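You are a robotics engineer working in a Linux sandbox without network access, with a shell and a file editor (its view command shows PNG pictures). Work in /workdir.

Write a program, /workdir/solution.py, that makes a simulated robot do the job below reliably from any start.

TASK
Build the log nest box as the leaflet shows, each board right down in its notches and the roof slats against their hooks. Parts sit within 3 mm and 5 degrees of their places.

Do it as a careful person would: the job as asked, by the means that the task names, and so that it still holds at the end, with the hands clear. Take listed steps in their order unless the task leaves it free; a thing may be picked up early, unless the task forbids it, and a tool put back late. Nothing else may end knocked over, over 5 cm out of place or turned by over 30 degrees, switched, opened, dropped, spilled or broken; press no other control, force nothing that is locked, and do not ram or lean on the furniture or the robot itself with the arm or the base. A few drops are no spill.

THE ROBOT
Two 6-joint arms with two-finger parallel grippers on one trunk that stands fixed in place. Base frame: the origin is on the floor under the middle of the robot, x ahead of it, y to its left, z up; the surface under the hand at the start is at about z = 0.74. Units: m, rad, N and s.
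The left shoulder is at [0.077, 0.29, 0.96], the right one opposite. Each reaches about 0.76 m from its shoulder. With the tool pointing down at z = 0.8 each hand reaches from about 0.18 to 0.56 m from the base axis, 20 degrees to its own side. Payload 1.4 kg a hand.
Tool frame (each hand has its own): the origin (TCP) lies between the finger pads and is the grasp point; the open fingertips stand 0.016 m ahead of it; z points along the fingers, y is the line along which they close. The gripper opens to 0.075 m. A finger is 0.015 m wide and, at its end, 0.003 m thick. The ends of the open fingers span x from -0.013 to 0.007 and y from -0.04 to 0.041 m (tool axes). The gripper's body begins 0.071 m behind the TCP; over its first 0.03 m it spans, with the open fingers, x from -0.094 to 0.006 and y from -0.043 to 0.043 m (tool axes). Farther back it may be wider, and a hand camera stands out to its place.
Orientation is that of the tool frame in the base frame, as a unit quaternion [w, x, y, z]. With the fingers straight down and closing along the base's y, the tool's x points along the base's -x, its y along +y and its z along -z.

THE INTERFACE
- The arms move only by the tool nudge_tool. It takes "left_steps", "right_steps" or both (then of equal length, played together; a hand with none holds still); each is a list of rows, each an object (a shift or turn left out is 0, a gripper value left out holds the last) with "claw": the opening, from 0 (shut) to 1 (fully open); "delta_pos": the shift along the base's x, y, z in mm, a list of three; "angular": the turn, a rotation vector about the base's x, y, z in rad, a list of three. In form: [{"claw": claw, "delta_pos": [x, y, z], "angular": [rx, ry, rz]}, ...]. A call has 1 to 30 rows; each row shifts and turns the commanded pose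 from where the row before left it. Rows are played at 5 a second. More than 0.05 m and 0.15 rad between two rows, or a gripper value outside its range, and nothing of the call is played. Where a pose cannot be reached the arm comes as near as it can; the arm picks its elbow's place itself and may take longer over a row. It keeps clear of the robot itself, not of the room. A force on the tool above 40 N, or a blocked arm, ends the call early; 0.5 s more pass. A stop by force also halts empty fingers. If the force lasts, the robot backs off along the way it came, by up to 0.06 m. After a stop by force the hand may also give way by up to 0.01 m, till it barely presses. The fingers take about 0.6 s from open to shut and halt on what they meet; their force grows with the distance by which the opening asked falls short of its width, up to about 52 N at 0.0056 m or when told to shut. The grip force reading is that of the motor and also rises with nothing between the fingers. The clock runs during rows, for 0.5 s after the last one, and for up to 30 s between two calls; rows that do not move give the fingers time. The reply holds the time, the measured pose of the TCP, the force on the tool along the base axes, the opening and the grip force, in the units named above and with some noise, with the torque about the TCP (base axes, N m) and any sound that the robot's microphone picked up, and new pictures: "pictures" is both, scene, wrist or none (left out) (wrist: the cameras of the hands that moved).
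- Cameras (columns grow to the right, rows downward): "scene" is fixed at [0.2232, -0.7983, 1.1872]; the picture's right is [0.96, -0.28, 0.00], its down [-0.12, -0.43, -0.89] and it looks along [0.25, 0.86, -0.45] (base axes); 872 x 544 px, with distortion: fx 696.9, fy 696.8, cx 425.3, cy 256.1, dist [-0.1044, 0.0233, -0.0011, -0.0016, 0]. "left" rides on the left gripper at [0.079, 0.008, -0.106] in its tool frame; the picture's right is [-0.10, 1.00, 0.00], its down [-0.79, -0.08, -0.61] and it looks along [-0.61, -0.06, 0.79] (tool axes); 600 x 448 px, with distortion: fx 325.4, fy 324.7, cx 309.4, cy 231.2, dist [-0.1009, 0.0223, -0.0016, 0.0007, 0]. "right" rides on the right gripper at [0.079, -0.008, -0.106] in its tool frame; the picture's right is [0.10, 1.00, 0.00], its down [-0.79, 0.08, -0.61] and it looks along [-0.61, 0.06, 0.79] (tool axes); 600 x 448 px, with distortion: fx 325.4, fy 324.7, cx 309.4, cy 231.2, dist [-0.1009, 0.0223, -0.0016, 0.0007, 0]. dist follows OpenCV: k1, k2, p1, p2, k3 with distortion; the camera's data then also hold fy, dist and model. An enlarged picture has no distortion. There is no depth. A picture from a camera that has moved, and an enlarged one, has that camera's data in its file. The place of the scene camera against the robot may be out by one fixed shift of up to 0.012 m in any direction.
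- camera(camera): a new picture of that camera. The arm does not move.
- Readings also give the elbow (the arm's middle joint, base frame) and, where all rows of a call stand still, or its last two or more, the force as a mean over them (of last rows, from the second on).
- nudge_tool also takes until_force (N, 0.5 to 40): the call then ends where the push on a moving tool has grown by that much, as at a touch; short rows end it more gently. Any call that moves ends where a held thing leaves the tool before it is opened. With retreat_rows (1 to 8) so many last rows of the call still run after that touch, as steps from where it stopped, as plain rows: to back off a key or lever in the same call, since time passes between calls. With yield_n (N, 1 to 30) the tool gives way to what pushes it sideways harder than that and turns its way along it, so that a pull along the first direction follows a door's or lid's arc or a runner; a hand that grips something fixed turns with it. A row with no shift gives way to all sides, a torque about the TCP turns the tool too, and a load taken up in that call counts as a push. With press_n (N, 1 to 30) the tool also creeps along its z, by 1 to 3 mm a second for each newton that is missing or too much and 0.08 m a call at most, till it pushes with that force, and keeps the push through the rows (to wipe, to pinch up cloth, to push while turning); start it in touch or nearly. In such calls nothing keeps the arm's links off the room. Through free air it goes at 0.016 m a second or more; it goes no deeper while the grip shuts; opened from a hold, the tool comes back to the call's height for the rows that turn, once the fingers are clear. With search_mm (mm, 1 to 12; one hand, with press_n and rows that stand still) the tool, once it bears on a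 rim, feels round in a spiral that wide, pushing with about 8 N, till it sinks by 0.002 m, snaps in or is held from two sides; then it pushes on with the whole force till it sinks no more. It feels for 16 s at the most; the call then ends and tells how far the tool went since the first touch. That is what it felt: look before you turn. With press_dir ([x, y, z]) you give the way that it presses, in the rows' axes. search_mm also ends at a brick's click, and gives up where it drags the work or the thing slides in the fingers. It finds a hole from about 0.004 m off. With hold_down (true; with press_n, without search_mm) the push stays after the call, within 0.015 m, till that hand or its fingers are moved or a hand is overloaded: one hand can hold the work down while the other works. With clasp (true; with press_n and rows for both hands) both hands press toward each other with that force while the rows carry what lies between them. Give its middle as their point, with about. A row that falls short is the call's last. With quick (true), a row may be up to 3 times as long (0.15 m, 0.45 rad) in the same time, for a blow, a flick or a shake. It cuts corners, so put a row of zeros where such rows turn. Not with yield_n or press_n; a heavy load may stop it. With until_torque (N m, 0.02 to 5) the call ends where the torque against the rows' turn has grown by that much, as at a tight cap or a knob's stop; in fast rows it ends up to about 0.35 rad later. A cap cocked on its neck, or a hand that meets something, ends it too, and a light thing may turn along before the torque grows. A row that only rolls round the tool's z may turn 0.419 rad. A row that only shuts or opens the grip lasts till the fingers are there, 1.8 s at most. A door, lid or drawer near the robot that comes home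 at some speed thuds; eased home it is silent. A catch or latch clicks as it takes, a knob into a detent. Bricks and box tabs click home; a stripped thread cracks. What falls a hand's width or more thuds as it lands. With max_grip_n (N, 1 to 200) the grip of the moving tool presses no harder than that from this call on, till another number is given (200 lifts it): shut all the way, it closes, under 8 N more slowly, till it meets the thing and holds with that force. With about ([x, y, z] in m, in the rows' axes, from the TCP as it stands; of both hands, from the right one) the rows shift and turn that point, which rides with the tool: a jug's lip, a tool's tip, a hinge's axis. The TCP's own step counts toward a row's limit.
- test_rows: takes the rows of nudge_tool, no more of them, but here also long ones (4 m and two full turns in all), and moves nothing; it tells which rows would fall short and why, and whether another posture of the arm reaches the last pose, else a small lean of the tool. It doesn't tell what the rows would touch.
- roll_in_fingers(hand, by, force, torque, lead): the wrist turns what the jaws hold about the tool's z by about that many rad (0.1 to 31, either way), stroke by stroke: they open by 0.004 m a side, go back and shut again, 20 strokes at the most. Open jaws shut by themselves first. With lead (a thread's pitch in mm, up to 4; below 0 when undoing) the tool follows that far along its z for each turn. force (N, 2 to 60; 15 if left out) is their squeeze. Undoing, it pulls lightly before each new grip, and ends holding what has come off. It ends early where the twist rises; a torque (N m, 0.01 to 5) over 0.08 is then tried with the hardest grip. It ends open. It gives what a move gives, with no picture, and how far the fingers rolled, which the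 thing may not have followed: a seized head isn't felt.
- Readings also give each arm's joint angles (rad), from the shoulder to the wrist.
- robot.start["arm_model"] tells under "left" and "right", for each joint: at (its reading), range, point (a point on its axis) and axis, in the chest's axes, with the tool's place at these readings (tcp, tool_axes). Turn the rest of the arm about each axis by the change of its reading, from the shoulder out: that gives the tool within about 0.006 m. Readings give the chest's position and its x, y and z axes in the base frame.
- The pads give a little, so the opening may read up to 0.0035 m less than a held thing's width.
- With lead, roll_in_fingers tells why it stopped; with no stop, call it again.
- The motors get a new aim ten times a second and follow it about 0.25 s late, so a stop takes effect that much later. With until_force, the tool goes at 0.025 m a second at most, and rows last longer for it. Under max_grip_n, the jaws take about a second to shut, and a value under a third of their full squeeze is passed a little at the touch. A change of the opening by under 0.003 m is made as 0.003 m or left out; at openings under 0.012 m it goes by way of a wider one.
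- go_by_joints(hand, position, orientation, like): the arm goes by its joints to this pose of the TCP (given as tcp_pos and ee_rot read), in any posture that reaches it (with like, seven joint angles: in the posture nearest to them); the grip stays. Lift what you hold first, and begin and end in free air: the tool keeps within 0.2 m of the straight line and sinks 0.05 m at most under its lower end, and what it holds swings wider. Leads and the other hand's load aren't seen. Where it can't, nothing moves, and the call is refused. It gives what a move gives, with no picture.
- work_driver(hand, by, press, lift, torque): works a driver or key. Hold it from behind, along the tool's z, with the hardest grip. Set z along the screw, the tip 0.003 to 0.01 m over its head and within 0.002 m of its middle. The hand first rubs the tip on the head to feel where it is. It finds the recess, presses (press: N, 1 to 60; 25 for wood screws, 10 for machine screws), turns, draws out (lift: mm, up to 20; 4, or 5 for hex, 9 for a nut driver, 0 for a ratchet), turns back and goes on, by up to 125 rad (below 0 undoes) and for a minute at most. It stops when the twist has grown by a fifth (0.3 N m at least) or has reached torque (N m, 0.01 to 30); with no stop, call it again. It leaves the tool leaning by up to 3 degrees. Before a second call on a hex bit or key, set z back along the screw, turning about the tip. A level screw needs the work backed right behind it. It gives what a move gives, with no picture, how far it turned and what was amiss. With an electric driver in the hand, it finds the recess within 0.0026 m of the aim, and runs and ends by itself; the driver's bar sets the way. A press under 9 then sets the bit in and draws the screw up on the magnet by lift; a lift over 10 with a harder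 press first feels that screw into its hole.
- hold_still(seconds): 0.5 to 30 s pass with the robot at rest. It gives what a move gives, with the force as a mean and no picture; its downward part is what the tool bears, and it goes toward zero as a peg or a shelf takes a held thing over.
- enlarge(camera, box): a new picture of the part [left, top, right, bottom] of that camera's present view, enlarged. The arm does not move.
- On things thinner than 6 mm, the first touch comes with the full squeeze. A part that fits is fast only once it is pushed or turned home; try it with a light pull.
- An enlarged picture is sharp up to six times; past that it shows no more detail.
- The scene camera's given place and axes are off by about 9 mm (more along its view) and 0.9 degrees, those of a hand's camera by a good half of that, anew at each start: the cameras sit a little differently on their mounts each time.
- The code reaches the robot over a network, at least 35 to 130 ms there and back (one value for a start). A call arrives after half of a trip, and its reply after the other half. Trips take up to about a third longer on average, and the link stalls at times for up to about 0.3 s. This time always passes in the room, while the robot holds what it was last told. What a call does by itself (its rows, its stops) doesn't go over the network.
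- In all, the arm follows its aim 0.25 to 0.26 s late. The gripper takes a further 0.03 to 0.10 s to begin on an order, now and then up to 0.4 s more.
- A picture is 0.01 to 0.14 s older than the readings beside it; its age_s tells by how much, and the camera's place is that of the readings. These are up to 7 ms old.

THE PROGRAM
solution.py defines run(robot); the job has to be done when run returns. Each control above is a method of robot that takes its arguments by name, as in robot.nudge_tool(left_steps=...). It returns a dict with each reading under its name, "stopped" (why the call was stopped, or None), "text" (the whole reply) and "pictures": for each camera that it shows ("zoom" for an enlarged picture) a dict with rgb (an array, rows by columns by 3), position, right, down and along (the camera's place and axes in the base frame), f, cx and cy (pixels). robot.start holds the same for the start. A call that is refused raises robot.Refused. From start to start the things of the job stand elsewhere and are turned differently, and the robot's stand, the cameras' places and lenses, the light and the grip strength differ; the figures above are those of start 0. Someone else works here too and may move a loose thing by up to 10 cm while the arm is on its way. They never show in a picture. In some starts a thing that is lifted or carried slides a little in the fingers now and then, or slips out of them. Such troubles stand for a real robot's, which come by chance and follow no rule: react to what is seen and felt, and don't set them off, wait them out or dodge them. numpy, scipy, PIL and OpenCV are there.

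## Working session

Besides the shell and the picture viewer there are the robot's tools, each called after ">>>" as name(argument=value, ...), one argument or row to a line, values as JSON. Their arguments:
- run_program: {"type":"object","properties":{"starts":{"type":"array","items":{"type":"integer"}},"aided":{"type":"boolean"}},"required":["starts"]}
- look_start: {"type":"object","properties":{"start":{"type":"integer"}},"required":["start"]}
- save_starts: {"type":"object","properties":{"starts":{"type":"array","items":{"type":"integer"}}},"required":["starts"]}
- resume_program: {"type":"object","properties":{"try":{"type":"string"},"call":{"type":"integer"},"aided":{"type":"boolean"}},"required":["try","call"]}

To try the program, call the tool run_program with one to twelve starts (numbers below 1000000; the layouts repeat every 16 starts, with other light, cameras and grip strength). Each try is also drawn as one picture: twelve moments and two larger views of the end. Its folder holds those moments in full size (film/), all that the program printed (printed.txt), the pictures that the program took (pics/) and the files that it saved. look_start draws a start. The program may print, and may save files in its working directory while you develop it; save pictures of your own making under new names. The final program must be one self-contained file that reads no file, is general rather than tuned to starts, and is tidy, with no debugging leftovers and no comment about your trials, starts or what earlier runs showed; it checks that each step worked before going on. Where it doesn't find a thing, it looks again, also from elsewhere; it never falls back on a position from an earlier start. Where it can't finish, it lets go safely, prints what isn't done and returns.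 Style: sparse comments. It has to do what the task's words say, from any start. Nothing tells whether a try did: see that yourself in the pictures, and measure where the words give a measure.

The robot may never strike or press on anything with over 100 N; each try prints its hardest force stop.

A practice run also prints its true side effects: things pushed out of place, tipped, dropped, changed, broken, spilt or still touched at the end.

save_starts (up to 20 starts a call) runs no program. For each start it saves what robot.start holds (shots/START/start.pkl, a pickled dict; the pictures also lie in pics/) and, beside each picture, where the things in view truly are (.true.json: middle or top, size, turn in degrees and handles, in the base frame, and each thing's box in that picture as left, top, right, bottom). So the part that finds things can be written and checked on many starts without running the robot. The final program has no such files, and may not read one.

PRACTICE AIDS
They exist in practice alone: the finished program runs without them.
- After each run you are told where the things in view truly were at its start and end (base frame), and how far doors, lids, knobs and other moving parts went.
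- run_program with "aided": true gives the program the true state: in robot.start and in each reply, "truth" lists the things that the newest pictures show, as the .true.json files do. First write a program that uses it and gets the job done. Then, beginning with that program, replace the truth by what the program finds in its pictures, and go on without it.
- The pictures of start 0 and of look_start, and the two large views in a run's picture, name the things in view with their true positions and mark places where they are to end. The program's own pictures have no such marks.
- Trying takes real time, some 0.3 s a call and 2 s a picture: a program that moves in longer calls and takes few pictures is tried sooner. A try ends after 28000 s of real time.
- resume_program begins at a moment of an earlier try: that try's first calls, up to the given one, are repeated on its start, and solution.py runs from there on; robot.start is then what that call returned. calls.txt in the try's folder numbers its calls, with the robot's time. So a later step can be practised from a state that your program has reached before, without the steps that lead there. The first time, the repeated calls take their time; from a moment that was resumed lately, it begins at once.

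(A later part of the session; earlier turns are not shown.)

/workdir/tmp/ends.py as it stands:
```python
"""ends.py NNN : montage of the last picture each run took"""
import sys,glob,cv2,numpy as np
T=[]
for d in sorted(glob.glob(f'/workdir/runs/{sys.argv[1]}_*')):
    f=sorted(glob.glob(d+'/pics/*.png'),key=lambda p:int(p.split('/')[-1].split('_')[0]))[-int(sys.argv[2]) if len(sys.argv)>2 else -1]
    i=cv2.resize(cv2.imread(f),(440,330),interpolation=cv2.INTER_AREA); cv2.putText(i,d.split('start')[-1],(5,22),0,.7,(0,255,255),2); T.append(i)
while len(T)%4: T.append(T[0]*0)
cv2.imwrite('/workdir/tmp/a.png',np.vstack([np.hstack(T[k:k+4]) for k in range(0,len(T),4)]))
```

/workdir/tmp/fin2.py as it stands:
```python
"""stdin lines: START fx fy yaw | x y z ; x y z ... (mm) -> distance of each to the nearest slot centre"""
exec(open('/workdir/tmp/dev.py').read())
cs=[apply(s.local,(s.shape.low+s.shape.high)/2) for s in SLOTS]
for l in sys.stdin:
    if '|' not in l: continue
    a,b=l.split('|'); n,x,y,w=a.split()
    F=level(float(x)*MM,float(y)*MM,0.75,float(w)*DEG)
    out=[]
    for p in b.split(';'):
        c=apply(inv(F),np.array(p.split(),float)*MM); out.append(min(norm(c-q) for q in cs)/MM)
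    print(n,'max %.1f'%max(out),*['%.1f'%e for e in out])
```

View /workdir/tmp/b.png

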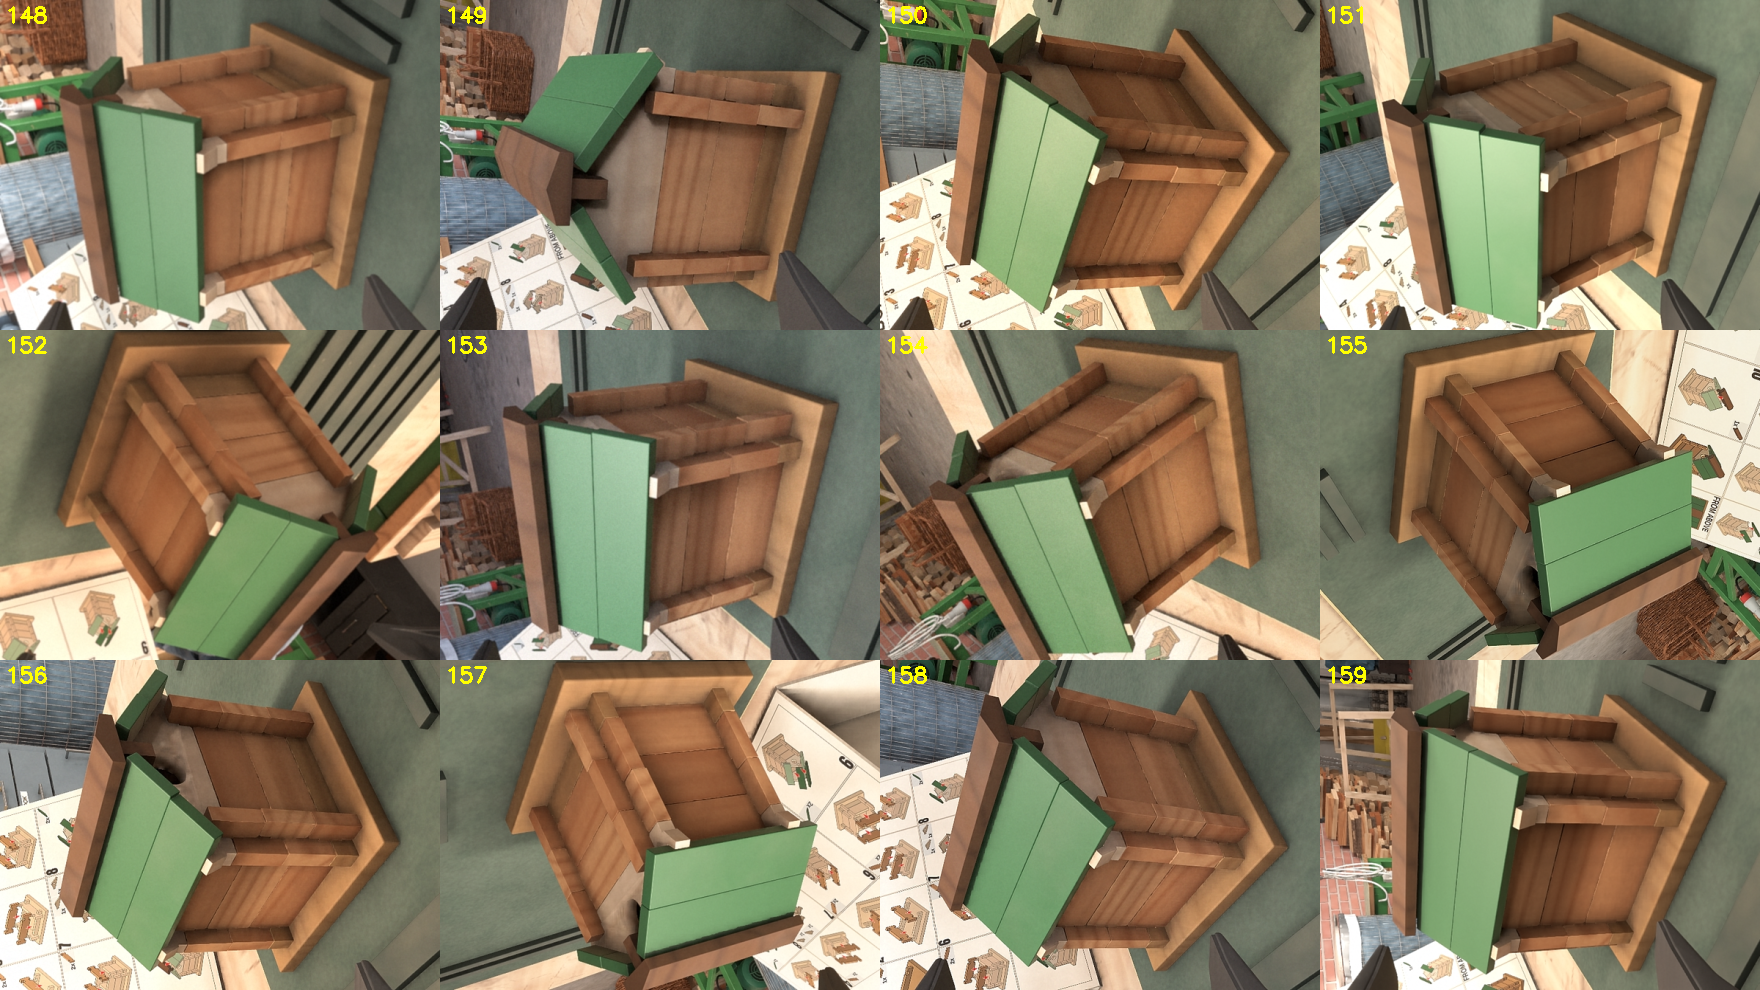

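View /workdir/tmp/a.png

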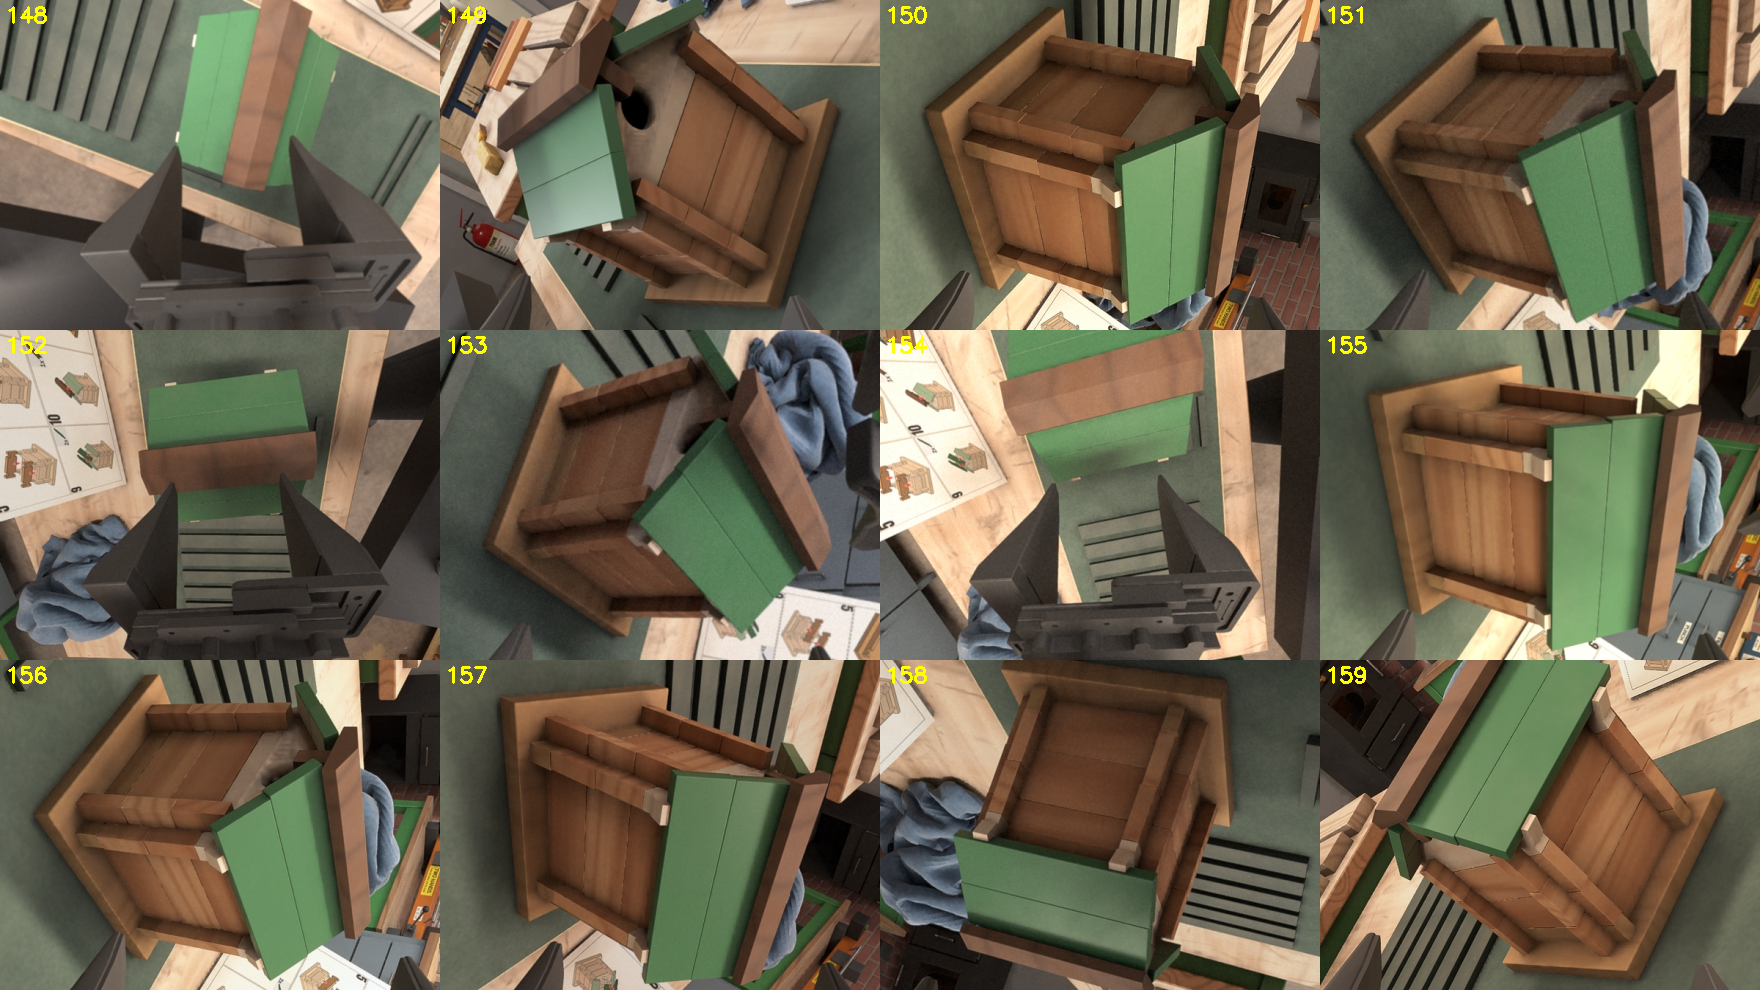

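>>> run_program(
  starts=[160,161,162,163,164,165,166,167,168,169,170,171],
)

```text
start 160: the program ran to its end; ended at 660 s after 506 calls; force stops 0; side effects: none; picture: runs/054_start160/film.png
truly, at the start (base frame, m): nest box floor middle [0.393, 0.032, 0.767], turned -26.0 degrees; notched wall board middle [0.27, 0.191, 0.77], turned 0.0 degrees; notched wall board middle [0.442, 0.19, 0.77], turned 0.0 degrees; notched wall board middle [0.27, 0.236, 0.77], turned 0.0 degrees; notched wall board middle [0.442, 0.235, 0.77], turned 0.0 degrees; notched wall board middle [0.27, 0.281, 0.77], turned 0.0 degrees; notched wall board middle [0.442, 0.28, 0.77], turned 0.0 degrees; notched wall board middle [0.27, 0.326, 0.77], turned 0.0 degrees; notched wall board middle [0.442, 0.325, 0.77], turned 0.0 degrees; notched wall board middle [0.27, 0.371, 0.77], turned 0.0 degrees; notched wall board middle [0.442, 0.37, 0.77], turned 0.0 degrees; entrance gable middle [0.272, -0.329, 0.781], turned 0.0 degrees; plain gable middle [0.44, -0.33, 0.781], turned 0.0 degrees; green roof slat middle [0.271, -0.159, 0.757], turned -90.0 degrees; green roof slat middle [0.441, -0.16, 0.757], turned -90.0 degrees; green roof slat middle [0.271, -0.239, 0.757], turned -90.0 degrees
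truly, at the end (base frame, m): nest box floor middle [0.392, 0.046, 0.767], turned -83.0 degrees; notched wall board middle [0.385, 0.097, 0.785], turned 7.0 degrees; notched wall board middle [0.399, -0.006, 0.785], turned 7.0 degrees; notched wall board middle [0.341, 0.039, 0.805], turned -83.0 degrees; notched wall board middle [0.444, 0.052, 0.805], turned -83.0 degrees; notched wall board middle [0.386, 0.097, 0.825], turned 7.0 degrees; notched wall board middle [0.399, -0.006, 0.825], turned 7.0 degrees; notched wall board middle [0.341, 0.039, 0.845], turned -83.0 degrees; notched wall board middle [0.444, 0.052, 0.845], turned -83.0 degrees; notched wall board middle [0.386, 0.097, 0.864], turned 7.0 degrees; notched wall board middle [0.399, -0.006, 0.864], turned 7.0 degrees; entrance gable middle [0.444, 0.052, 0.896], turned -83.0 degrees; plain gable middle [0.341, 0.039, 0.896], turned 97.0 degrees; green roof slat middle [0.384, 0.103, 0.895], turned 97.0 degrees; green roof slat middle [0.388, 0.072, 0.917], turned -83.0 degrees; green roof slat middle [0.399, -0.012, 0.895], turned -83.0 degrees
the floor has moved
the roof slat has moved
The nest box is built.

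start 161: the program ran to its end; ended at 844 s after 617 calls; force stops 0; side effects: none; picture: runs/054_start161/film.png
truly, at the start (base frame, m): nest box floor middle [0.432, -0.012, 0.767], turned -87.0 degrees; notched wall board middle [0.302, 0.156, 0.77], turned 3.0 degrees; notched wall board middle [0.587, 0.104, 0.752], turned 76.0 degrees; notched wall board middle [0.299, 0.201, 0.77], turned 3.0 degrees; notched wall board middle [0.471, 0.21, 0.77], turned 3.0 degrees; notched wall board middle [0.297, 0.246, 0.77], turned 3.0 degrees; notched wall board middle [0.469, 0.255, 0.77], turned 3.0 degrees; notched wall board middle [0.295, 0.291, 0.77], turned 3.0 degrees; notched wall board middle [0.466, 0.3, 0.77], turned 3.0 degrees; notched wall board middle [0.292, 0.336, 0.77], turned 3.0 degrees; notched wall board middle [0.464, 0.345, 0.77], turned 3.0 degrees; entrance gable middle [0.331, -0.363, 0.781], turned 3.0 degrees; plain gable middle [0.499, -0.354, 0.781], turned 3.0 degrees; green roof slat middle [0.321, -0.193, 0.757], turned -87.0 degrees; green roof slat middle [0.491, -0.184, 0.757], turned -87.0 degrees; green roof slat middle [0.325, -0.273, 0.757], turned -87.0 degrees
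truly, at the end (base frame, m): nest box floor middle [0.41, 0.007, 0.767], turned -90.0 degrees; notched wall board middle [0.411, 0.059, 0.785], turned 0.0 degrees; notched wall board middle [0.409, -0.045, 0.785], turned 0.0 degrees; notched wall board middle [0.358, 0.007, 0.805], turned -91.0 degrees; notched wall board middle [0.462, 0.006, 0.805], turned -91.0 degrees; notched wall board middle [0.41, 0.059, 0.825], turned -1.0 degrees; notched wall board middle [0.409, -0.046, 0.825], turned 0.0 degrees; notched wall board middle [0.358, 0.007, 0.845], turned -91.0 degrees; notched wall board middle [0.462, 0.006, 0.845], turned -91.0 degrees; notched wall board middle [0.411, 0.058, 0.864], turned -1.0 degrees; notched wall board middle [0.409, -0.046, 0.864], turned -1.0 degrees; entrance gable middle [0.462, 0.005, 0.896], turned 89.0 degrees; plain gable middle [0.358, 0.007, 0.896], turned 89.0 degrees; green roof slat middle [0.409, -0.052, 0.895], turned -91.0 degrees; green roof slat middle [0.411, 0.064, 0.895], turned 89.0 degrees; green roof slat middle [0.41, -0.021, 0.917], turned -91.0 degrees
The nest box is built.

start 162: the program ran to its end; ended at 857 s after 566 calls; force stops 0; side effects: none; picture: runs/054_start162/film.png
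truly, at the start (base frame, m): nest box floor middle [0.418, -0.092, 0.767], turned -169.0 degrees; notched wall board middle [0.311, 0.106, 0.77], turned -8.0 degrees; notched wall board middle [0.482, 0.081, 0.77], turned -8.0 degrees; notched wall board middle [0.318, 0.15, 0.77], turned -8.0 degrees; notched wall board middle [0.488, 0.125, 0.77], turned -8.0 degrees; notched wall board middle [0.324, 0.195, 0.77], turned -8.0 degrees; notched wall board middle [0.495, 0.17, 0.77], turned -8.0 degrees; notched wall board middle [0.331, 0.239, 0.77], turned -8.0 degrees; notched wall board middle [0.501, 0.214, 0.77], turned -8.0 degrees; notched wall board middle [0.338, 0.284, 0.77], turned -8.0 degrees; notched wall board middle [0.508, 0.259, 0.77], turned -8.0 degrees; entrance gable middle [0.238, -0.409, 0.781], turned -8.0 degrees; plain gable middle [0.404, -0.433, 0.781], turned -8.0 degrees; green roof slat middle [0.268, -0.216, 0.757], turned -92.0 degrees; green roof slat middle [0.43, -0.265, 0.757], turned -98.0 degrees; green roof slat middle [0.25, -0.32, 0.757], turned -98.0 degrees
truly, at the end (base frame, m): nest box floor middle [0.412, -0.063, 0.767], turned -89.0 degrees; notched wall board middle [0.413, -0.114, 0.825], turned 1.0 degrees; notched wall board middle [0.411, -0.011, 0.785], turned 1.0 degrees; notched wall board middle [0.413, -0.114, 0.864], turned -178.0 degrees; notched wall board middle [0.413, -0.115, 0.785], turned 1.0 degrees; notched wall board middle [0.36, -0.064, 0.805], turned -89.0 degrees; notched wall board middle [0.464, -0.062, 0.805], turned -89.0 degrees; notched wall board middle [0.36, -0.063, 0.845], turned -89.0 degrees; notched wall board middle [0.411, -0.01, 0.825], turned 1.0 degrees; notched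 wall board middle [0.411, -0.01, 0.864], turned 2.0 degrees; notched wall board middle [0.464, -0.061, 0.845], turned -89.0 degrees; entrance gable middle [0.36, -0.064, 0.896], turned 91.0 degrees; plain gable middle [0.464, -0.061, 0.896], turned 91.0 degrees; green roof slat middle [0.413, -0.121, 0.895], turned -88.0 degrees; green roof slat middle [0.411, -0.004, 0.895], turned -88.0 degrees; green roof slat middle [0.411, -0.09, 0.917], turned -88.0 degrees
a floor slipped out of the right hand
The nest box is built.

start 163: the program ran to its end; ended at 1001 s after 654 calls; force stops 0; side effects: none; picture: runs/054_start163/film.png
truly, at the start (base frame, m): nest box floor middle [0.39, 0.011, 0.767], turned -92.0 degrees; notched wall board middle [0.257, 0.133, 0.77], turned 2.0 degrees; notched wall board middle [0.541, 0.08, 0.746], turned -85.0 degrees; notched wall board middle [0.255, 0.178, 0.77], turned 2.0 degrees; notched wall board middle [0.427, 0.183, 0.77], turned 2.0 degrees; notched wall board middle [0.254, 0.223, 0.77], turned 2.0 degrees; notched wall board middle [0.426, 0.228, 0.77], turned 2.0 degrees; notched wall board middle [0.253, 0.268, 0.77], turned 2.0 degrees; notched wall board middle [0.425, 0.273, 0.77], turned 2.0 degrees; notched wall board middle [0.252, 0.313, 0.77], turned 2.0 degrees; notched wall board middle [0.424, 0.318, 0.77], turned 2.0 degrees; entrance gable middle [0.273, -0.387, 0.781], turned 2.0 degrees; plain gable middle [0.441, -0.382, 0.781], turned 2.0 degrees; green roof slat middle [0.268, -0.217, 0.757], turned -88.0 degrees; green roof slat middle [0.438, -0.212, 0.757], turned -88.0 degrees; green roof slat middle [0.27, -0.297, 0.757], turned -88.0 degrees
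truly, at the end (base frame, m): nest box floor middle [0.391, 0.011, 0.767], turned -92.0 degrees; notched wall board middle [0.389, -0.041, 0.785], turned 178.0 degrees; notched wall board middle [0.393, 0.063, 0.785], turned 178.0 degrees; notched wall board middle [0.339, 0.013, 0.805], turned -93.0 degrees; notched wall board middle [0.443, 0.009, 0.805], turned -93.0 degrees; notched wall board middle [0.393, 0.063, 0.825], turned -3.0 degrees; notched wall board middle [0.388, -0.041, 0.825], turned -3.0 degrees; notched wall board middle [0.338, 0.013, 0.845], turned -93.0 degrees; notched wall board middle [0.443, 0.008, 0.845], turned -93.0 degrees; notched wall board middle [0.393, 0.062, 0.864], turned -3.0 degrees; notched wall board middle [0.388, -0.042, 0.864], turned -3.0 degrees; entrance gable middle [0.339, 0.013, 0.896], turned 87.0 degrees; plain gable middle [0.443, 0.007, 0.896], turned 87.0 degrees; green roof slat middle [0.393, 0.068, 0.895], turned -93.0 degrees; green roof slat middle [0.389, -0.048, 0.895], turned -93.0 degrees; green roof slat middle [0.393, 0.037, 0.917], turned -93.0 degrees
The nest box is built.

start 164: the program ran to its end; ended at 976 s after 617 calls; force stops 0; side effects: none; picture: runs/054_start164/film.png
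truly, at the start (base frame, m): nest box floor middle [0.434, -0.074, 0.767], turned -99.0 degrees; notched wall board middle [0.341, 0.117, 0.77], turned -9.0 degrees; notched wall board middle [0.511, 0.091, 0.77], turned -9.0 degrees; notched wall board middle [0.347, 0.161, 0.77], turned -9.0 degrees; notched wall board middle [0.518, 0.136, 0.77], turned -9.0 degrees; notched wall board middle [0.354, 0.206, 0.77], turned -9.0 degrees; notched wall board middle [0.524, 0.18, 0.77], turned -9.0 degrees; notched wall board middle [0.361, 0.25, 0.77], turned -9.0 degrees; notched wall board middle [0.531, 0.225, 0.77], turned -9.0 degrees; notched wall board middle [0.368, 0.295, 0.77], turned -9.0 degrees; notched wall board middle [0.538, 0.269, 0.77], turned -9.0 degrees; entrance gable middle [0.264, -0.397, 0.781], turned -9.0 degrees; plain gable middle [0.431, -0.423, 0.781], turned -9.0 degrees; green roof slat middle [0.289, -0.229, 0.757], turned -99.0 degrees; green roof slat middle [0.457, -0.255, 0.757], turned -99.0 degrees; green roof slat middle [0.277, -0.308, 0.757], turned -99.0 degrees
truly, at the end (base frame, m): nest box floor middle [0.398, -0.087, 0.767], turned 158.0 degrees; notched wall board middle [0.446, -0.108, 0.825], turned 68.0 degrees; notched wall board middle [0.35, -0.069, 0.785], turned -112.0 degrees; notched wall board middle [0.446, -0.108, 0.864], turned 67.0 degrees; notched wall board middle [0.378, -0.136, 0.805], turned -22.0 degrees; notched wall board middle [0.35, -0.069, 0.825], turned -112.0 degrees; notched wall board middle [0.417, -0.04, 0.805], turned -22.0 degrees; notched wall board middle [0.418, -0.04, 0.845], turned -22.0 degrees; notched wall board middle [0.378, -0.136, 0.845], turned -22.0 degrees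; notched wall board middle [0.446, -0.107, 0.785], turned -112.0 degrees; notched wall board middle [0.35, -0.068, 0.864], turned -113.0 degrees; entrance gable middle [0.378, -0.136, 0.896], turned -23.0 degrees; plain gable middle [0.418, -0.04, 0.896], turned -23.0 degrees; green roof slat middle [0.373, -0.078, 0.917], turned -23.0 degrees; green roof slat middle [0.344, -0.066, 0.895], turned -23.0 degrees; green roof slat middle [0.451, -0.111, 0.895], turned 157.0 degrees
The nest box is built.

start 165: the program ran to its end; ended at 782 s after 531 calls; force stops 0; side effects: none; picture: runs/054_start165/film.png
truly, at the start (base frame, m): nest box floor middle [0.413, -0.022, 0.767], turned -160.0 degrees; notched wall board middle [0.316, 0.165, 0.77], turned -3.0 degrees; notched wall board middle [0.488, 0.156, 0.77], turned -3.0 degrees; notched wall board middle [0.318, 0.21, 0.77], turned -3.0 degrees; notched wall board middle [0.49, 0.201, 0.77], turned -3.0 degrees; notched wall board middle [0.321, 0.255, 0.77], turned -3.0 degrees; notched wall board middle [0.492, 0.246, 0.77], turned -3.0 degrees; notched wall board middle [0.323, 0.299, 0.77], turned -3.0 degrees; notched wall board middle [0.495, 0.291, 0.77], turned -3.0 degrees; notched wall board middle [0.325, 0.344, 0.77], turned -3.0 degrees; notched wall board middle [0.497, 0.336, 0.77], turned -3.0 degrees; entrance gable middle [0.293, -0.355, 0.781], turned -3.0 degrees; plain gable middle [0.461, -0.363, 0.781], turned -3.0 degrees; green roof slat middle [0.3, -0.185, 0.757], turned -93.0 degrees; green roof slat middle [0.47, -0.193, 0.757], turned -93.0 degrees; green roof slat middle [0.296, -0.265, 0.757], turned -93.0 degrees
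truly, at the end (base frame, m): nest box floor middle [0.413, -0.022, 0.767], turned -160.0 degrees; notched wall board middle [0.432, -0.071, 0.845], turned -160.0 degrees; notched wall board middle [0.365, -0.04, 0.785], turned -70.0 degrees; notched wall board middle [0.396, 0.027, 0.805], turned 20.0 degrees; notched wall board middle [0.463, -0.004, 0.785], turned -70.0 degrees; notched wall board middle [0.365, -0.04, 0.825], turned -70.0 degrees; notched wall board middle [0.432, -0.071, 0.805], turned 20.0 degrees; notched wall board middle [0.396, 0.027, 0.845], turned 20.0 degrees; notched wall board middle [0.463, -0.004, 0.825], turned -70.0 degrees; notched wall board middle [0.365, -0.04, 0.864], turned -70.0 degrees; notched wall board middle [0.462, -0.004, 0.864], turned -70.0 degrees; entrance gable middle [0.431, -0.071, 0.896], turned 20.0 degrees; plain gable middle [0.395, 0.027, 0.896], turned 20.0 degrees; green roof slat middle [0.468, -0.003, 0.895], turned -160.0 degrees; green roof slat middle [0.359, -0.043, 0.895], turned 20.0 degrees; green roof slat middle [0.438, -0.012, 0.917], turned -160.0 degrees
a roof slat slipped out of the right hand
the fingers missed the ridge
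The nest box is built.

start 166: the program ran to its end; ended at 716 s after 576 calls; force stops 0; side effects: none; picture: runs/054_start166/film.png
truly, at the start (base frame, m): nest box floor middle [0.46, -0.041, 0.767], turned -48.0 degrees; notched wall board middle [0.356, 0.166, 0.77], turned -7.0 degrees; notched wall board middle [0.527, 0.144, 0.77], turned -7.0 degrees; notched wall board middle [0.362, 0.211, 0.77], turned -7.0 degrees; notched wall board middle [0.533, 0.189, 0.77], turned -7.0 degrees; notched wall board middle [0.368, 0.256, 0.77], turned -7.0 degrees; notched wall board middle [0.538, 0.233, 0.77], turned -7.0 degrees; notched wall board middle [0.374, 0.3, 0.77], turned -7.0 degrees; notched wall board middle [0.544, 0.278, 0.77], turned -7.0 degrees; notched wall board middle [0.38, 0.345, 0.77], turned -7.0 degrees; notched wall board middle [0.55, 0.323, 0.77], turned -7.0 degrees; entrance gable middle [0.29, -0.349, 0.781], turned -7.0 degrees; plain gable middle [0.457, -0.371, 0.781], turned -7.0 degrees; green roof slat middle [0.311, -0.181, 0.757], turned -97.0 degrees; green roof slat middle [0.48, -0.203, 0.757], turned -97.0 degrees; green roof slat middle [0.301, -0.26, 0.757], turned -97.0 degrees
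truly, at the end (base frame, m): nest box floor middle [0.449, 0.011, 0.767], turned -90.0 degrees; notched wall board middle [0.449, -0.042, 0.785], turned 0.0 degrees; notched wall board middle [0.448, 0.062, 0.785], turned 0.0 degrees; notched wall board middle [0.5, 0.011, 0.805], turned -90.0 degrees; notched wall board middle [0.396, 0.01, 0.805], turned -90.0 degrees; notched wall board middle [0.449, -0.042, 0.825], turned 1.0 degrees; notched wall board middle [0.448, 0.062, 0.825], turned 1.0 degrees; notched wall board middle [0.396, 0.009, 0.845], turned -89.0 degrees; notched wall board middle [0.5, 0.011, 0.845], turned -89.0 degrees; notched wall board middle [0.447, 0.062, 0.864], turned 1.0 degrees; notched wall board middle [0.449, -0.042, 0.864], turned 1.0 degrees; entrance gable middle [0.5, 0.011, 0.896], turned -89.0 degrees; plain gable middle [0.396, 0.009, 0.896], turned 91.0 degrees; green roof slat middle [0.448, 0.068, 0.895], turned -89.0 degrees; green roof slat middle [0.449, -0.048, 0.895], turned -89.0 degrees; green roof slat middle [0.447, 0.037, 0.917], turned -89.0 degrees
The nest box is built.

start 167: the program ran to its end; ended at 815 s after 566 calls; force stops 0; side effects: none; picture: runs/054_start167/film.png
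truly, at the start (base frame, m): nest box floor middle [0.414, 0.0, 0.767], turned 91.0 degrees; notched wall board middle [0.299, 0.153, 0.77], turned -2.0 degrees; notched wall board middle [0.471, 0.146, 0.77], turned -2.0 degrees; notched wall board middle [0.301, 0.198, 0.77], turned -2.0 degrees; notched wall board middle [0.473, 0.191, 0.77], turned -2.0 degrees; notched wall board middle [0.303, 0.243, 0.77], turned -2.0 degrees; notched wall board middle [0.475, 0.236, 0.77], turned -2.0 degrees; notched wall board middle [0.305, 0.288, 0.77], turned -2.0 degrees; notched wall board middle [0.476, 0.281, 0.77], turned -2.0 degrees; notched wall board middle [0.306, 0.333, 0.77], turned -2.0 degrees; notched wall board middle [0.478, 0.326, 0.77], turned -2.0 degrees; entrance gable middle [0.282, -0.367, 0.781], turned -2.0 degrees; plain gable middle [0.45, -0.373, 0.781], turned -2.0 degrees; green roof slat middle [0.287, -0.197, 0.757], turned -92.0 degrees; green roof slat middle [0.457, -0.204, 0.757], turned -92.0 degrees; green roof slat middle [0.284, -0.277, 0.757], turned -92.0 degrees
truly, at the end (base frame, m): nest box floor middle [0.414, 0.0, 0.767], turned 91.0 degrees; notched wall board middle [0.413, 0.052, 0.785], turned 1.0 degrees; notched wall board middle [0.415, -0.052, 0.785], turned 1.0 degrees; notched wall board middle [0.362, -0.001, 0.805], turned -89.0 degrees; notched wall board middle [0.466, 0.0, 0.805], turned -89.0 degrees; notched wall board middle [0.413, 0.052, 0.825], turned 1.0 degrees; notched wall board middle [0.414, -0.052, 0.825], turned 0.0 degrees; notched wall board middle [0.362, -0.001, 0.845], turned -89.0 degrees; notched wall board middle [0.466, 0.0, 0.845], turned -89.0 degrees; notched wall board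 middle [0.414, 0.052, 0.864], turned 1.0 degrees; notched wall board middle [0.415, -0.052, 0.864], turned 1.0 degrees; entrance gable middle [0.362, -0.002, 0.896], turned 91.0 degrees; plain gable middle [0.466, 0.001, 0.896], turned 91.0 degrees; green roof slat middle [0.413, 0.058, 0.895], turned 91.0 degrees; green roof slat middle [0.415, -0.059, 0.895], turned -89.0 degrees; green roof slat middle [0.412, 0.027, 0.917], turned -89.0 degrees
The nest box is built.

start 168: the program ran to its end; ended at 707 s after 522 calls; force stops 0; side effects: none; picture: runs/054_start168/film.png
truly, at the start (base frame, m): nest box floor middle [0.433, 0.222, 0.767], turned 109.0 degrees; notched wall board middle [0.297, 0.367, 0.77], turned 13.0 degrees; notched wall board middle [0.465, 0.405, 0.77], turned 13.0 degrees; notched wall board middle [0.287, 0.411, 0.77], turned 13.0 degrees; notched wall board middle [0.455, 0.449, 0.77], turned 13.0 degrees; notched wall board middle [0.277, 0.455, 0.77], turned 13.0 degrees; notched wall board middle [0.445, 0.493, 0.77], turned 13.0 degrees; notched wall board middle [0.267, 0.499, 0.77], turned 13.0 degrees; notched wall board middle [0.435, 0.537, 0.77], turned 13.0 degrees; notched wall board middle [0.258, 0.543, 0.77], turned 13.0 degrees; notched wall board middle [0.425, 0.581, 0.77], turned 13.0 degrees; entrance gable middle [0.414, -0.14, 0.781], turned 13.0 degrees; plain gable middle [0.578, -0.103, 0.781], turned 13.0 degrees; green roof slat middle [0.376, 0.026, 0.757], turned -77.0 degrees; green roof slat middle [0.541, 0.063, 0.757], turned -77.0 degrees; green roof slat middle [0.393, -0.052, 0.757], turned -77.0 degrees
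truly, at the end (base frame, m): nest box floor middle [0.433, 0.222, 0.767], turned 109.0 degrees; notched wall board middle [0.449, 0.172, 0.785], turned 19.0 degrees; notched wall board middle [0.416, 0.271, 0.785], turned 19.0 degrees; notched wall board middle [0.483, 0.238, 0.805], turned -72.0 degrees; notched wall board middle [0.384, 0.205, 0.805], turned -72.0 degrees; notched wall board middle [0.449, 0.172, 0.825], turned 18.0 degrees; notched wall board middle [0.417, 0.271, 0.825], turned 18.0 degrees; notched wall board middle [0.384, 0.206, 0.845], turned -72.0 degrees; notched wall board middle [0.482, 0.238, 0.845], turned -72.0 degrees; notched wall board middle [0.449, 0.172, 0.864], turned 18.0 degrees; notched wall board middle [0.417, 0.271, 0.864], turned 18.0 degrees; entrance gable middle [0.483, 0.238, 0.896], turned -72.0 degrees; plain gable middle [0.384, 0.205, 0.896], turned 108.0 degrees; green roof slat middle [0.414, 0.277, 0.895], turned -72.0 degrees; green roof slat middle [0.451, 0.166, 0.895], turned -72.0 degrees; green roof slat middle [0.423, 0.247, 0.917], turned -72.0 degrees
the roof slat is not where it was
The nest box is built.

start 169: the program ran to its end; ended at 728 s after 572 calls; force stops 0; side effects: none; picture: runs/054_start169/film.png
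truly, at the start (base frame, m): nest box floor middle [0.416, -0.029, 0.767], turned -84.0 degrees; notched wall board middle [0.276, 0.132, 0.77], turned 6.0 degrees; notched wall board middle [0.447, 0.151, 0.77], turned 6.0 degrees; notched wall board middle [0.271, 0.176, 0.77], turned 6.0 degrees; notched wall board middle [0.442, 0.195, 0.77], turned 6.0 degrees; notched wall board middle [0.266, 0.221, 0.77], turned 6.0 degrees; notched wall board middle [0.437, 0.24, 0.77], turned 6.0 degrees; notched wall board middle [0.261, 0.266, 0.77], turned 6.0 degrees; notched wall board middle [0.432, 0.285, 0.77], turned 6.0 degrees; notched wall board middle [0.256, 0.311, 0.77], turned 6.0 degrees; notched wall board middle [0.427, 0.33, 0.77], turned 6.0 degrees; entrance gable middle [0.336, -0.385, 0.781], turned 6.0 degrees; plain gable middle [0.503, -0.366, 0.781], turned 6.0 degrees; green roof slat middle [0.316, -0.216, 0.757], turned -84.0 degrees; green roof slat middle [0.485, -0.197, 0.757], turned -84.0 degrees; green roof slat middle [0.324, -0.326, 0.757], turned -94.0 degrees
truly, at the end (base frame, m): nest box floor middle [0.416, -0.029, 0.767], turned -84.0 degrees; notched wall board middle [0.422, -0.081, 0.825], turned 6.0 degrees; notched wall board middle [0.422, -0.081, 0.785], turned 6.0 degrees; notched wall board middle [0.411, 0.023, 0.785], turned 6.0 degrees; notched wall board middle [0.468, -0.023, 0.805], turned -84.0 degrees; notched wall board middle [0.365, -0.035, 0.805], turned -84.0 degrees; notched wall board middle [0.467, -0.024, 0.845], turned -84.0 degrees; notched wall board middle [0.41, 0.022, 0.825], turned 6.0 degrees; notched wall board middle [0.364, -0.035, 0.845], turned -84.0 degrees; notched wall board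 middle [0.41, 0.022, 0.864], turned 6.0 degrees; notched wall board middle [0.421, -0.081, 0.864], turned 6.0 degrees; entrance gable middle [0.363, -0.035, 0.896], turned 96.0 degrees; plain gable middle [0.467, -0.024, 0.896], turned 96.0 degrees; green roof slat middle [0.423, -0.087, 0.895], turned -84.0 degrees; green roof slat middle [0.409, 0.028, 0.895], turned 96.0 degrees; green roof slat middle [0.419, -0.056, 0.917], turned -84.0 degrees
The nest box is built.

start 170: the program ran to its end; ended at 713 s after 552 calls; force stops 0; side effects: none; picture: runs/054_start170/film.png
truly, at the start (base frame, m): nest box floor middle [0.43, -0.06, 0.767], turned 5.0 degrees; notched wall board middle [0.307, 0.154, 0.77], turned 1.0 degrees; notched wall board middle [0.553, 0.101, 0.77], turned -6.0 degrees; notched wall board middle [0.306, 0.199, 0.77], turned 1.0 degrees; notched wall board middle [0.478, 0.201, 0.77], turned 1.0 degrees; notched wall board middle [0.306, 0.244, 0.77], turned 1.0 degrees; notched wall board middle [0.478, 0.246, 0.77], turned 1.0 degrees; notched wall board middle [0.306, 0.289, 0.77], turned 1.0 degrees; notched wall board middle [0.478, 0.291, 0.77], turned 1.0 degrees; notched wall board middle [0.305, 0.334, 0.77], turned 1.0 degrees; notched wall board middle [0.477, 0.336, 0.77], turned 1.0 degrees; entrance gable middle [0.314, -0.366, 0.781], turned 1.0 degrees; plain gable middle [0.482, -0.364, 0.781], turned 1.0 degrees; green roof slat middle [0.311, -0.196, 0.757], turned -89.0 degrees; green roof slat middle [0.48, -0.209, 0.757], turned -93.0 degrees; green roof slat middle [0.312, -0.276, 0.757], turned -89.0 degrees
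truly, at the end (base frame, m): nest box floor middle [0.439, -0.012, 0.767], turned 83.0 degrees; notched wall board middle [0.446, 0.039, 0.785], turned -7.0 degrees; notched wall board middle [0.433, -0.064, 0.785], turned -7.0 degrees; notched wall board middle [0.388, -0.006, 0.805], turned -97.0 degrees; notched wall board middle [0.491, -0.019, 0.805], turned -97.0 degrees; notched wall board middle [0.446, 0.039, 0.825], turned -7.0 degrees; notched wall board middle [0.433, -0.064, 0.825], turned -7.0 degrees; notched wall board middle [0.491, -0.019, 0.845], turned 83.0 degrees; notched wall board middle [0.446, 0.039, 0.864], turned -7.0 degrees; notched wall board middle [0.388, -0.006, 0.845], turned -97.0 degrees; notched wall board middle [0.433, -0.064, 0.864], turned -7.0 degrees; entrance gable middle [0.388, -0.006, 0.896], turned 83.0 degrees; plain gable middle [0.491, -0.019, 0.896], turned 83.0 degrees; green roof slat middle [0.448, 0.045, 0.895], turned -97.0 degrees; green roof slat middle [0.431, -0.07, 0.895], turned -97.0 degrees; green roof slat middle [0.443, 0.014, 0.917], turned -97.0 degrees
The nest box is built.

start 171: the program ran to its end; ended at 842 s after 579 calls; force stops 0; side effects: none; picture: runs/054_start171/film.png
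truly, at the start (base frame, m): nest box floor middle [0.476, -0.09, 0.767], turned -121.0 degrees; notched wall board middle [0.391, 0.119, 0.77], turned -7.0 degrees; notched wall board middle [0.562, 0.098, 0.77], turned -7.0 degrees; notched wall board middle [0.397, 0.164, 0.77], turned -7.0 degrees; notched wall board middle [0.568, 0.143, 0.77], turned -7.0 degrees; notched wall board middle [0.402, 0.209, 0.77], turned -7.0 degrees; notched wall board middle [0.573, 0.188, 0.77], turned -7.0 degrees; notched wall board middle [0.408, 0.253, 0.77], turned -7.0 degrees; notched wall board middle [0.578, 0.233, 0.77], turned -7.0 degrees; notched wall board middle [0.413, 0.298, 0.77], turned -7.0 degrees; notched wall board middle [0.584, 0.277, 0.77], turned -7.0 degrees; entrance gable middle [0.331, -0.397, 0.781], turned -7.0 degrees; plain gable middle [0.498, -0.417, 0.781], turned -7.0 degrees; green roof slat middle [0.35, -0.228, 0.757], turned -97.0 degrees; green roof slat middle [0.519, -0.249, 0.757], turned -97.0 degrees; green roof slat middle [0.341, -0.308, 0.757], turned -97.0 degrees
truly, at the end (base frame, m): nest box floor middle [0.476, -0.09, 0.767], turned -121.0 degrees; notched wall board middle [0.521, -0.117, 0.805], turned 59.0 degrees; notched wall board middle [0.45, -0.135, 0.785], turned -31.0 degrees; notched wall board middle [0.521, -0.118, 0.845], turned 58.0 degrees; notched wall board middle [0.503, -0.046, 0.785], turned -31.0 degrees; notched wall board middle [0.432, -0.064, 0.805], turned -121.0 degrees; notched wall board middle [0.504, -0.046, 0.825], turned -31.0 degrees; notched wall board middle [0.432, -0.063, 0.845], turned 58.0 degrees; notched wall board middle [0.449, -0.135, 0.825], turned -31.0 degrees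; notched wall board middle [0.45, -0.135, 0.864], turned -32.0 degrees; notched wall board middle [0.504, -0.046, 0.864], turned -32.0 degrees; entrance gable middle [0.433, -0.063, 0.896], turned 58.0 degrees; plain gable middle [0.521, -0.118, 0.896], turned 58.0 degrees; green roof slat middle [0.446, -0.14, 0.895], turned -122.0 degrees; green roof slat middle [0.507, -0.041, 0.895], turned 58.0 degrees; green roof slat middle [0.49, -0.066, 0.917], turned -122.0 degrees
The nest box is built.
```

```bash
cd /workdir; ls tmp | grep -i -E "leaf|\.png" | head -30; ls runs | head -8; ls keep | head -5
```

```text
a.png
b.png
scene0.png
scene1.png
scene2.png
scene3.png
002_start1
003_start0
004_start0
005_start0
006_start1
006_start10
006_start13
006_start15
027_start38
027_start41
027_start43
027_start46
027_start47
```

```bash
cd /workdir && OMP_NUM_THREADS=1 python tmp/fin2.py <<'E'
160 392 46 -83|386 97 864;399 -6 864;444 52 896;341 39 896;384 103 895;388 72 917;399 -12 895
161 410 7 -90|411 58 864;409 -46 864;462 5 896;358 7 896;409 -52 895;411 64 895;410 -21 917
162 412 -63 -89|413 -114 864;411 -10 864;360 -64 896;464 -61 896;413 -121 895;411 -4 895;411 -90 917
163 391 11 -92|393 62 864;388 -42 864;339 13 896;443 7 896;393 68 895;389 -48 895;393 37 917
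164 398 -87 158|446 -108 864;350 -68 864;378 -136 896;418 -40 896;373 -78 917;344 -66 895;451 -111 895
165 413 -22 -160|365 -40 864;462 -4 864;431 -71 896;395 27 896;468 -3 895;359 -43 895;438 -12 917
166 449 11 -90|447 62 864;449 -42 864;500 11 896;396 9 896;448 68 895;449 -48 895;447 37 917
167 414 0 91|414 52 864;415 -52 864;362 -2 896;466 1 896;413 58 895;415 -59 895;412 27 917
168 433 222 109|449 172 864;417 271 864;483 238 896;384 205 896;414 277 895;451 166 895;423 247 917
169 416 -29 -84|410 22 864;421 -81 864;363 -35 896;467 -24 896;423 -87 895;409 28 895;419 -56 917
170 439 -12 83|446 39 864;433 -64 864;388 -6 896;491 -19 896;448 45 895;431 -70 895;443 14 917
171 476 -90 -121|450 -135 864;504 -46 864;433 -63 896;521 -118 896;446 -140 895;507 -41 895;490 -66 917
E
python tmp/ends.py 054 1; cp tmp/a.png tmp/b.png; python tmp/ends.py 054 2; cmp solution.py tmp/final_053.py && echo same; grep -nE "DEBUG|truth|open\(|pickle|imwrite|sleep" solution.py
```

```text
160 max 1.1 1.1 1.1 0.7 1.0 1.1 1.0 0.5
161 max 2.0 1.6 1.6 2.0 0.4 1.4 1.4 1.1
162 max 1.5 1.3 1.3 0.4 1.2 0.1 1.0 1.5
163 max 2.2 1.3 1.8 0.4 2.2 1.0 1.1 1.4
164 max 2.4 1.7 1.0 1.0 1.4 1.1 0.8 2.4
165 max 1.3 1.2 0.8 0.5 0.5 1.0 1.3 0.9
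166 max 2.4 2.4 1.3 1.1 2.3 1.4 1.0 2.2
167 max 1.5 1.2 0.8 1.2 0.4 0.1 1.0 1.5
168 max 1.5 1.5 1.2 1.3 0.4 0.2 1.5 1.3
169 max 1.5 1.2 1.0 1.5 0.9 1.0 1.2 0.4
170 max 2.0 1.2 1.0 0.8 0.9 2.0 1.0 1.0
171 max 1.6 1.2 1.6 1.6 1.4 0.3 1.3 1.0
same
```

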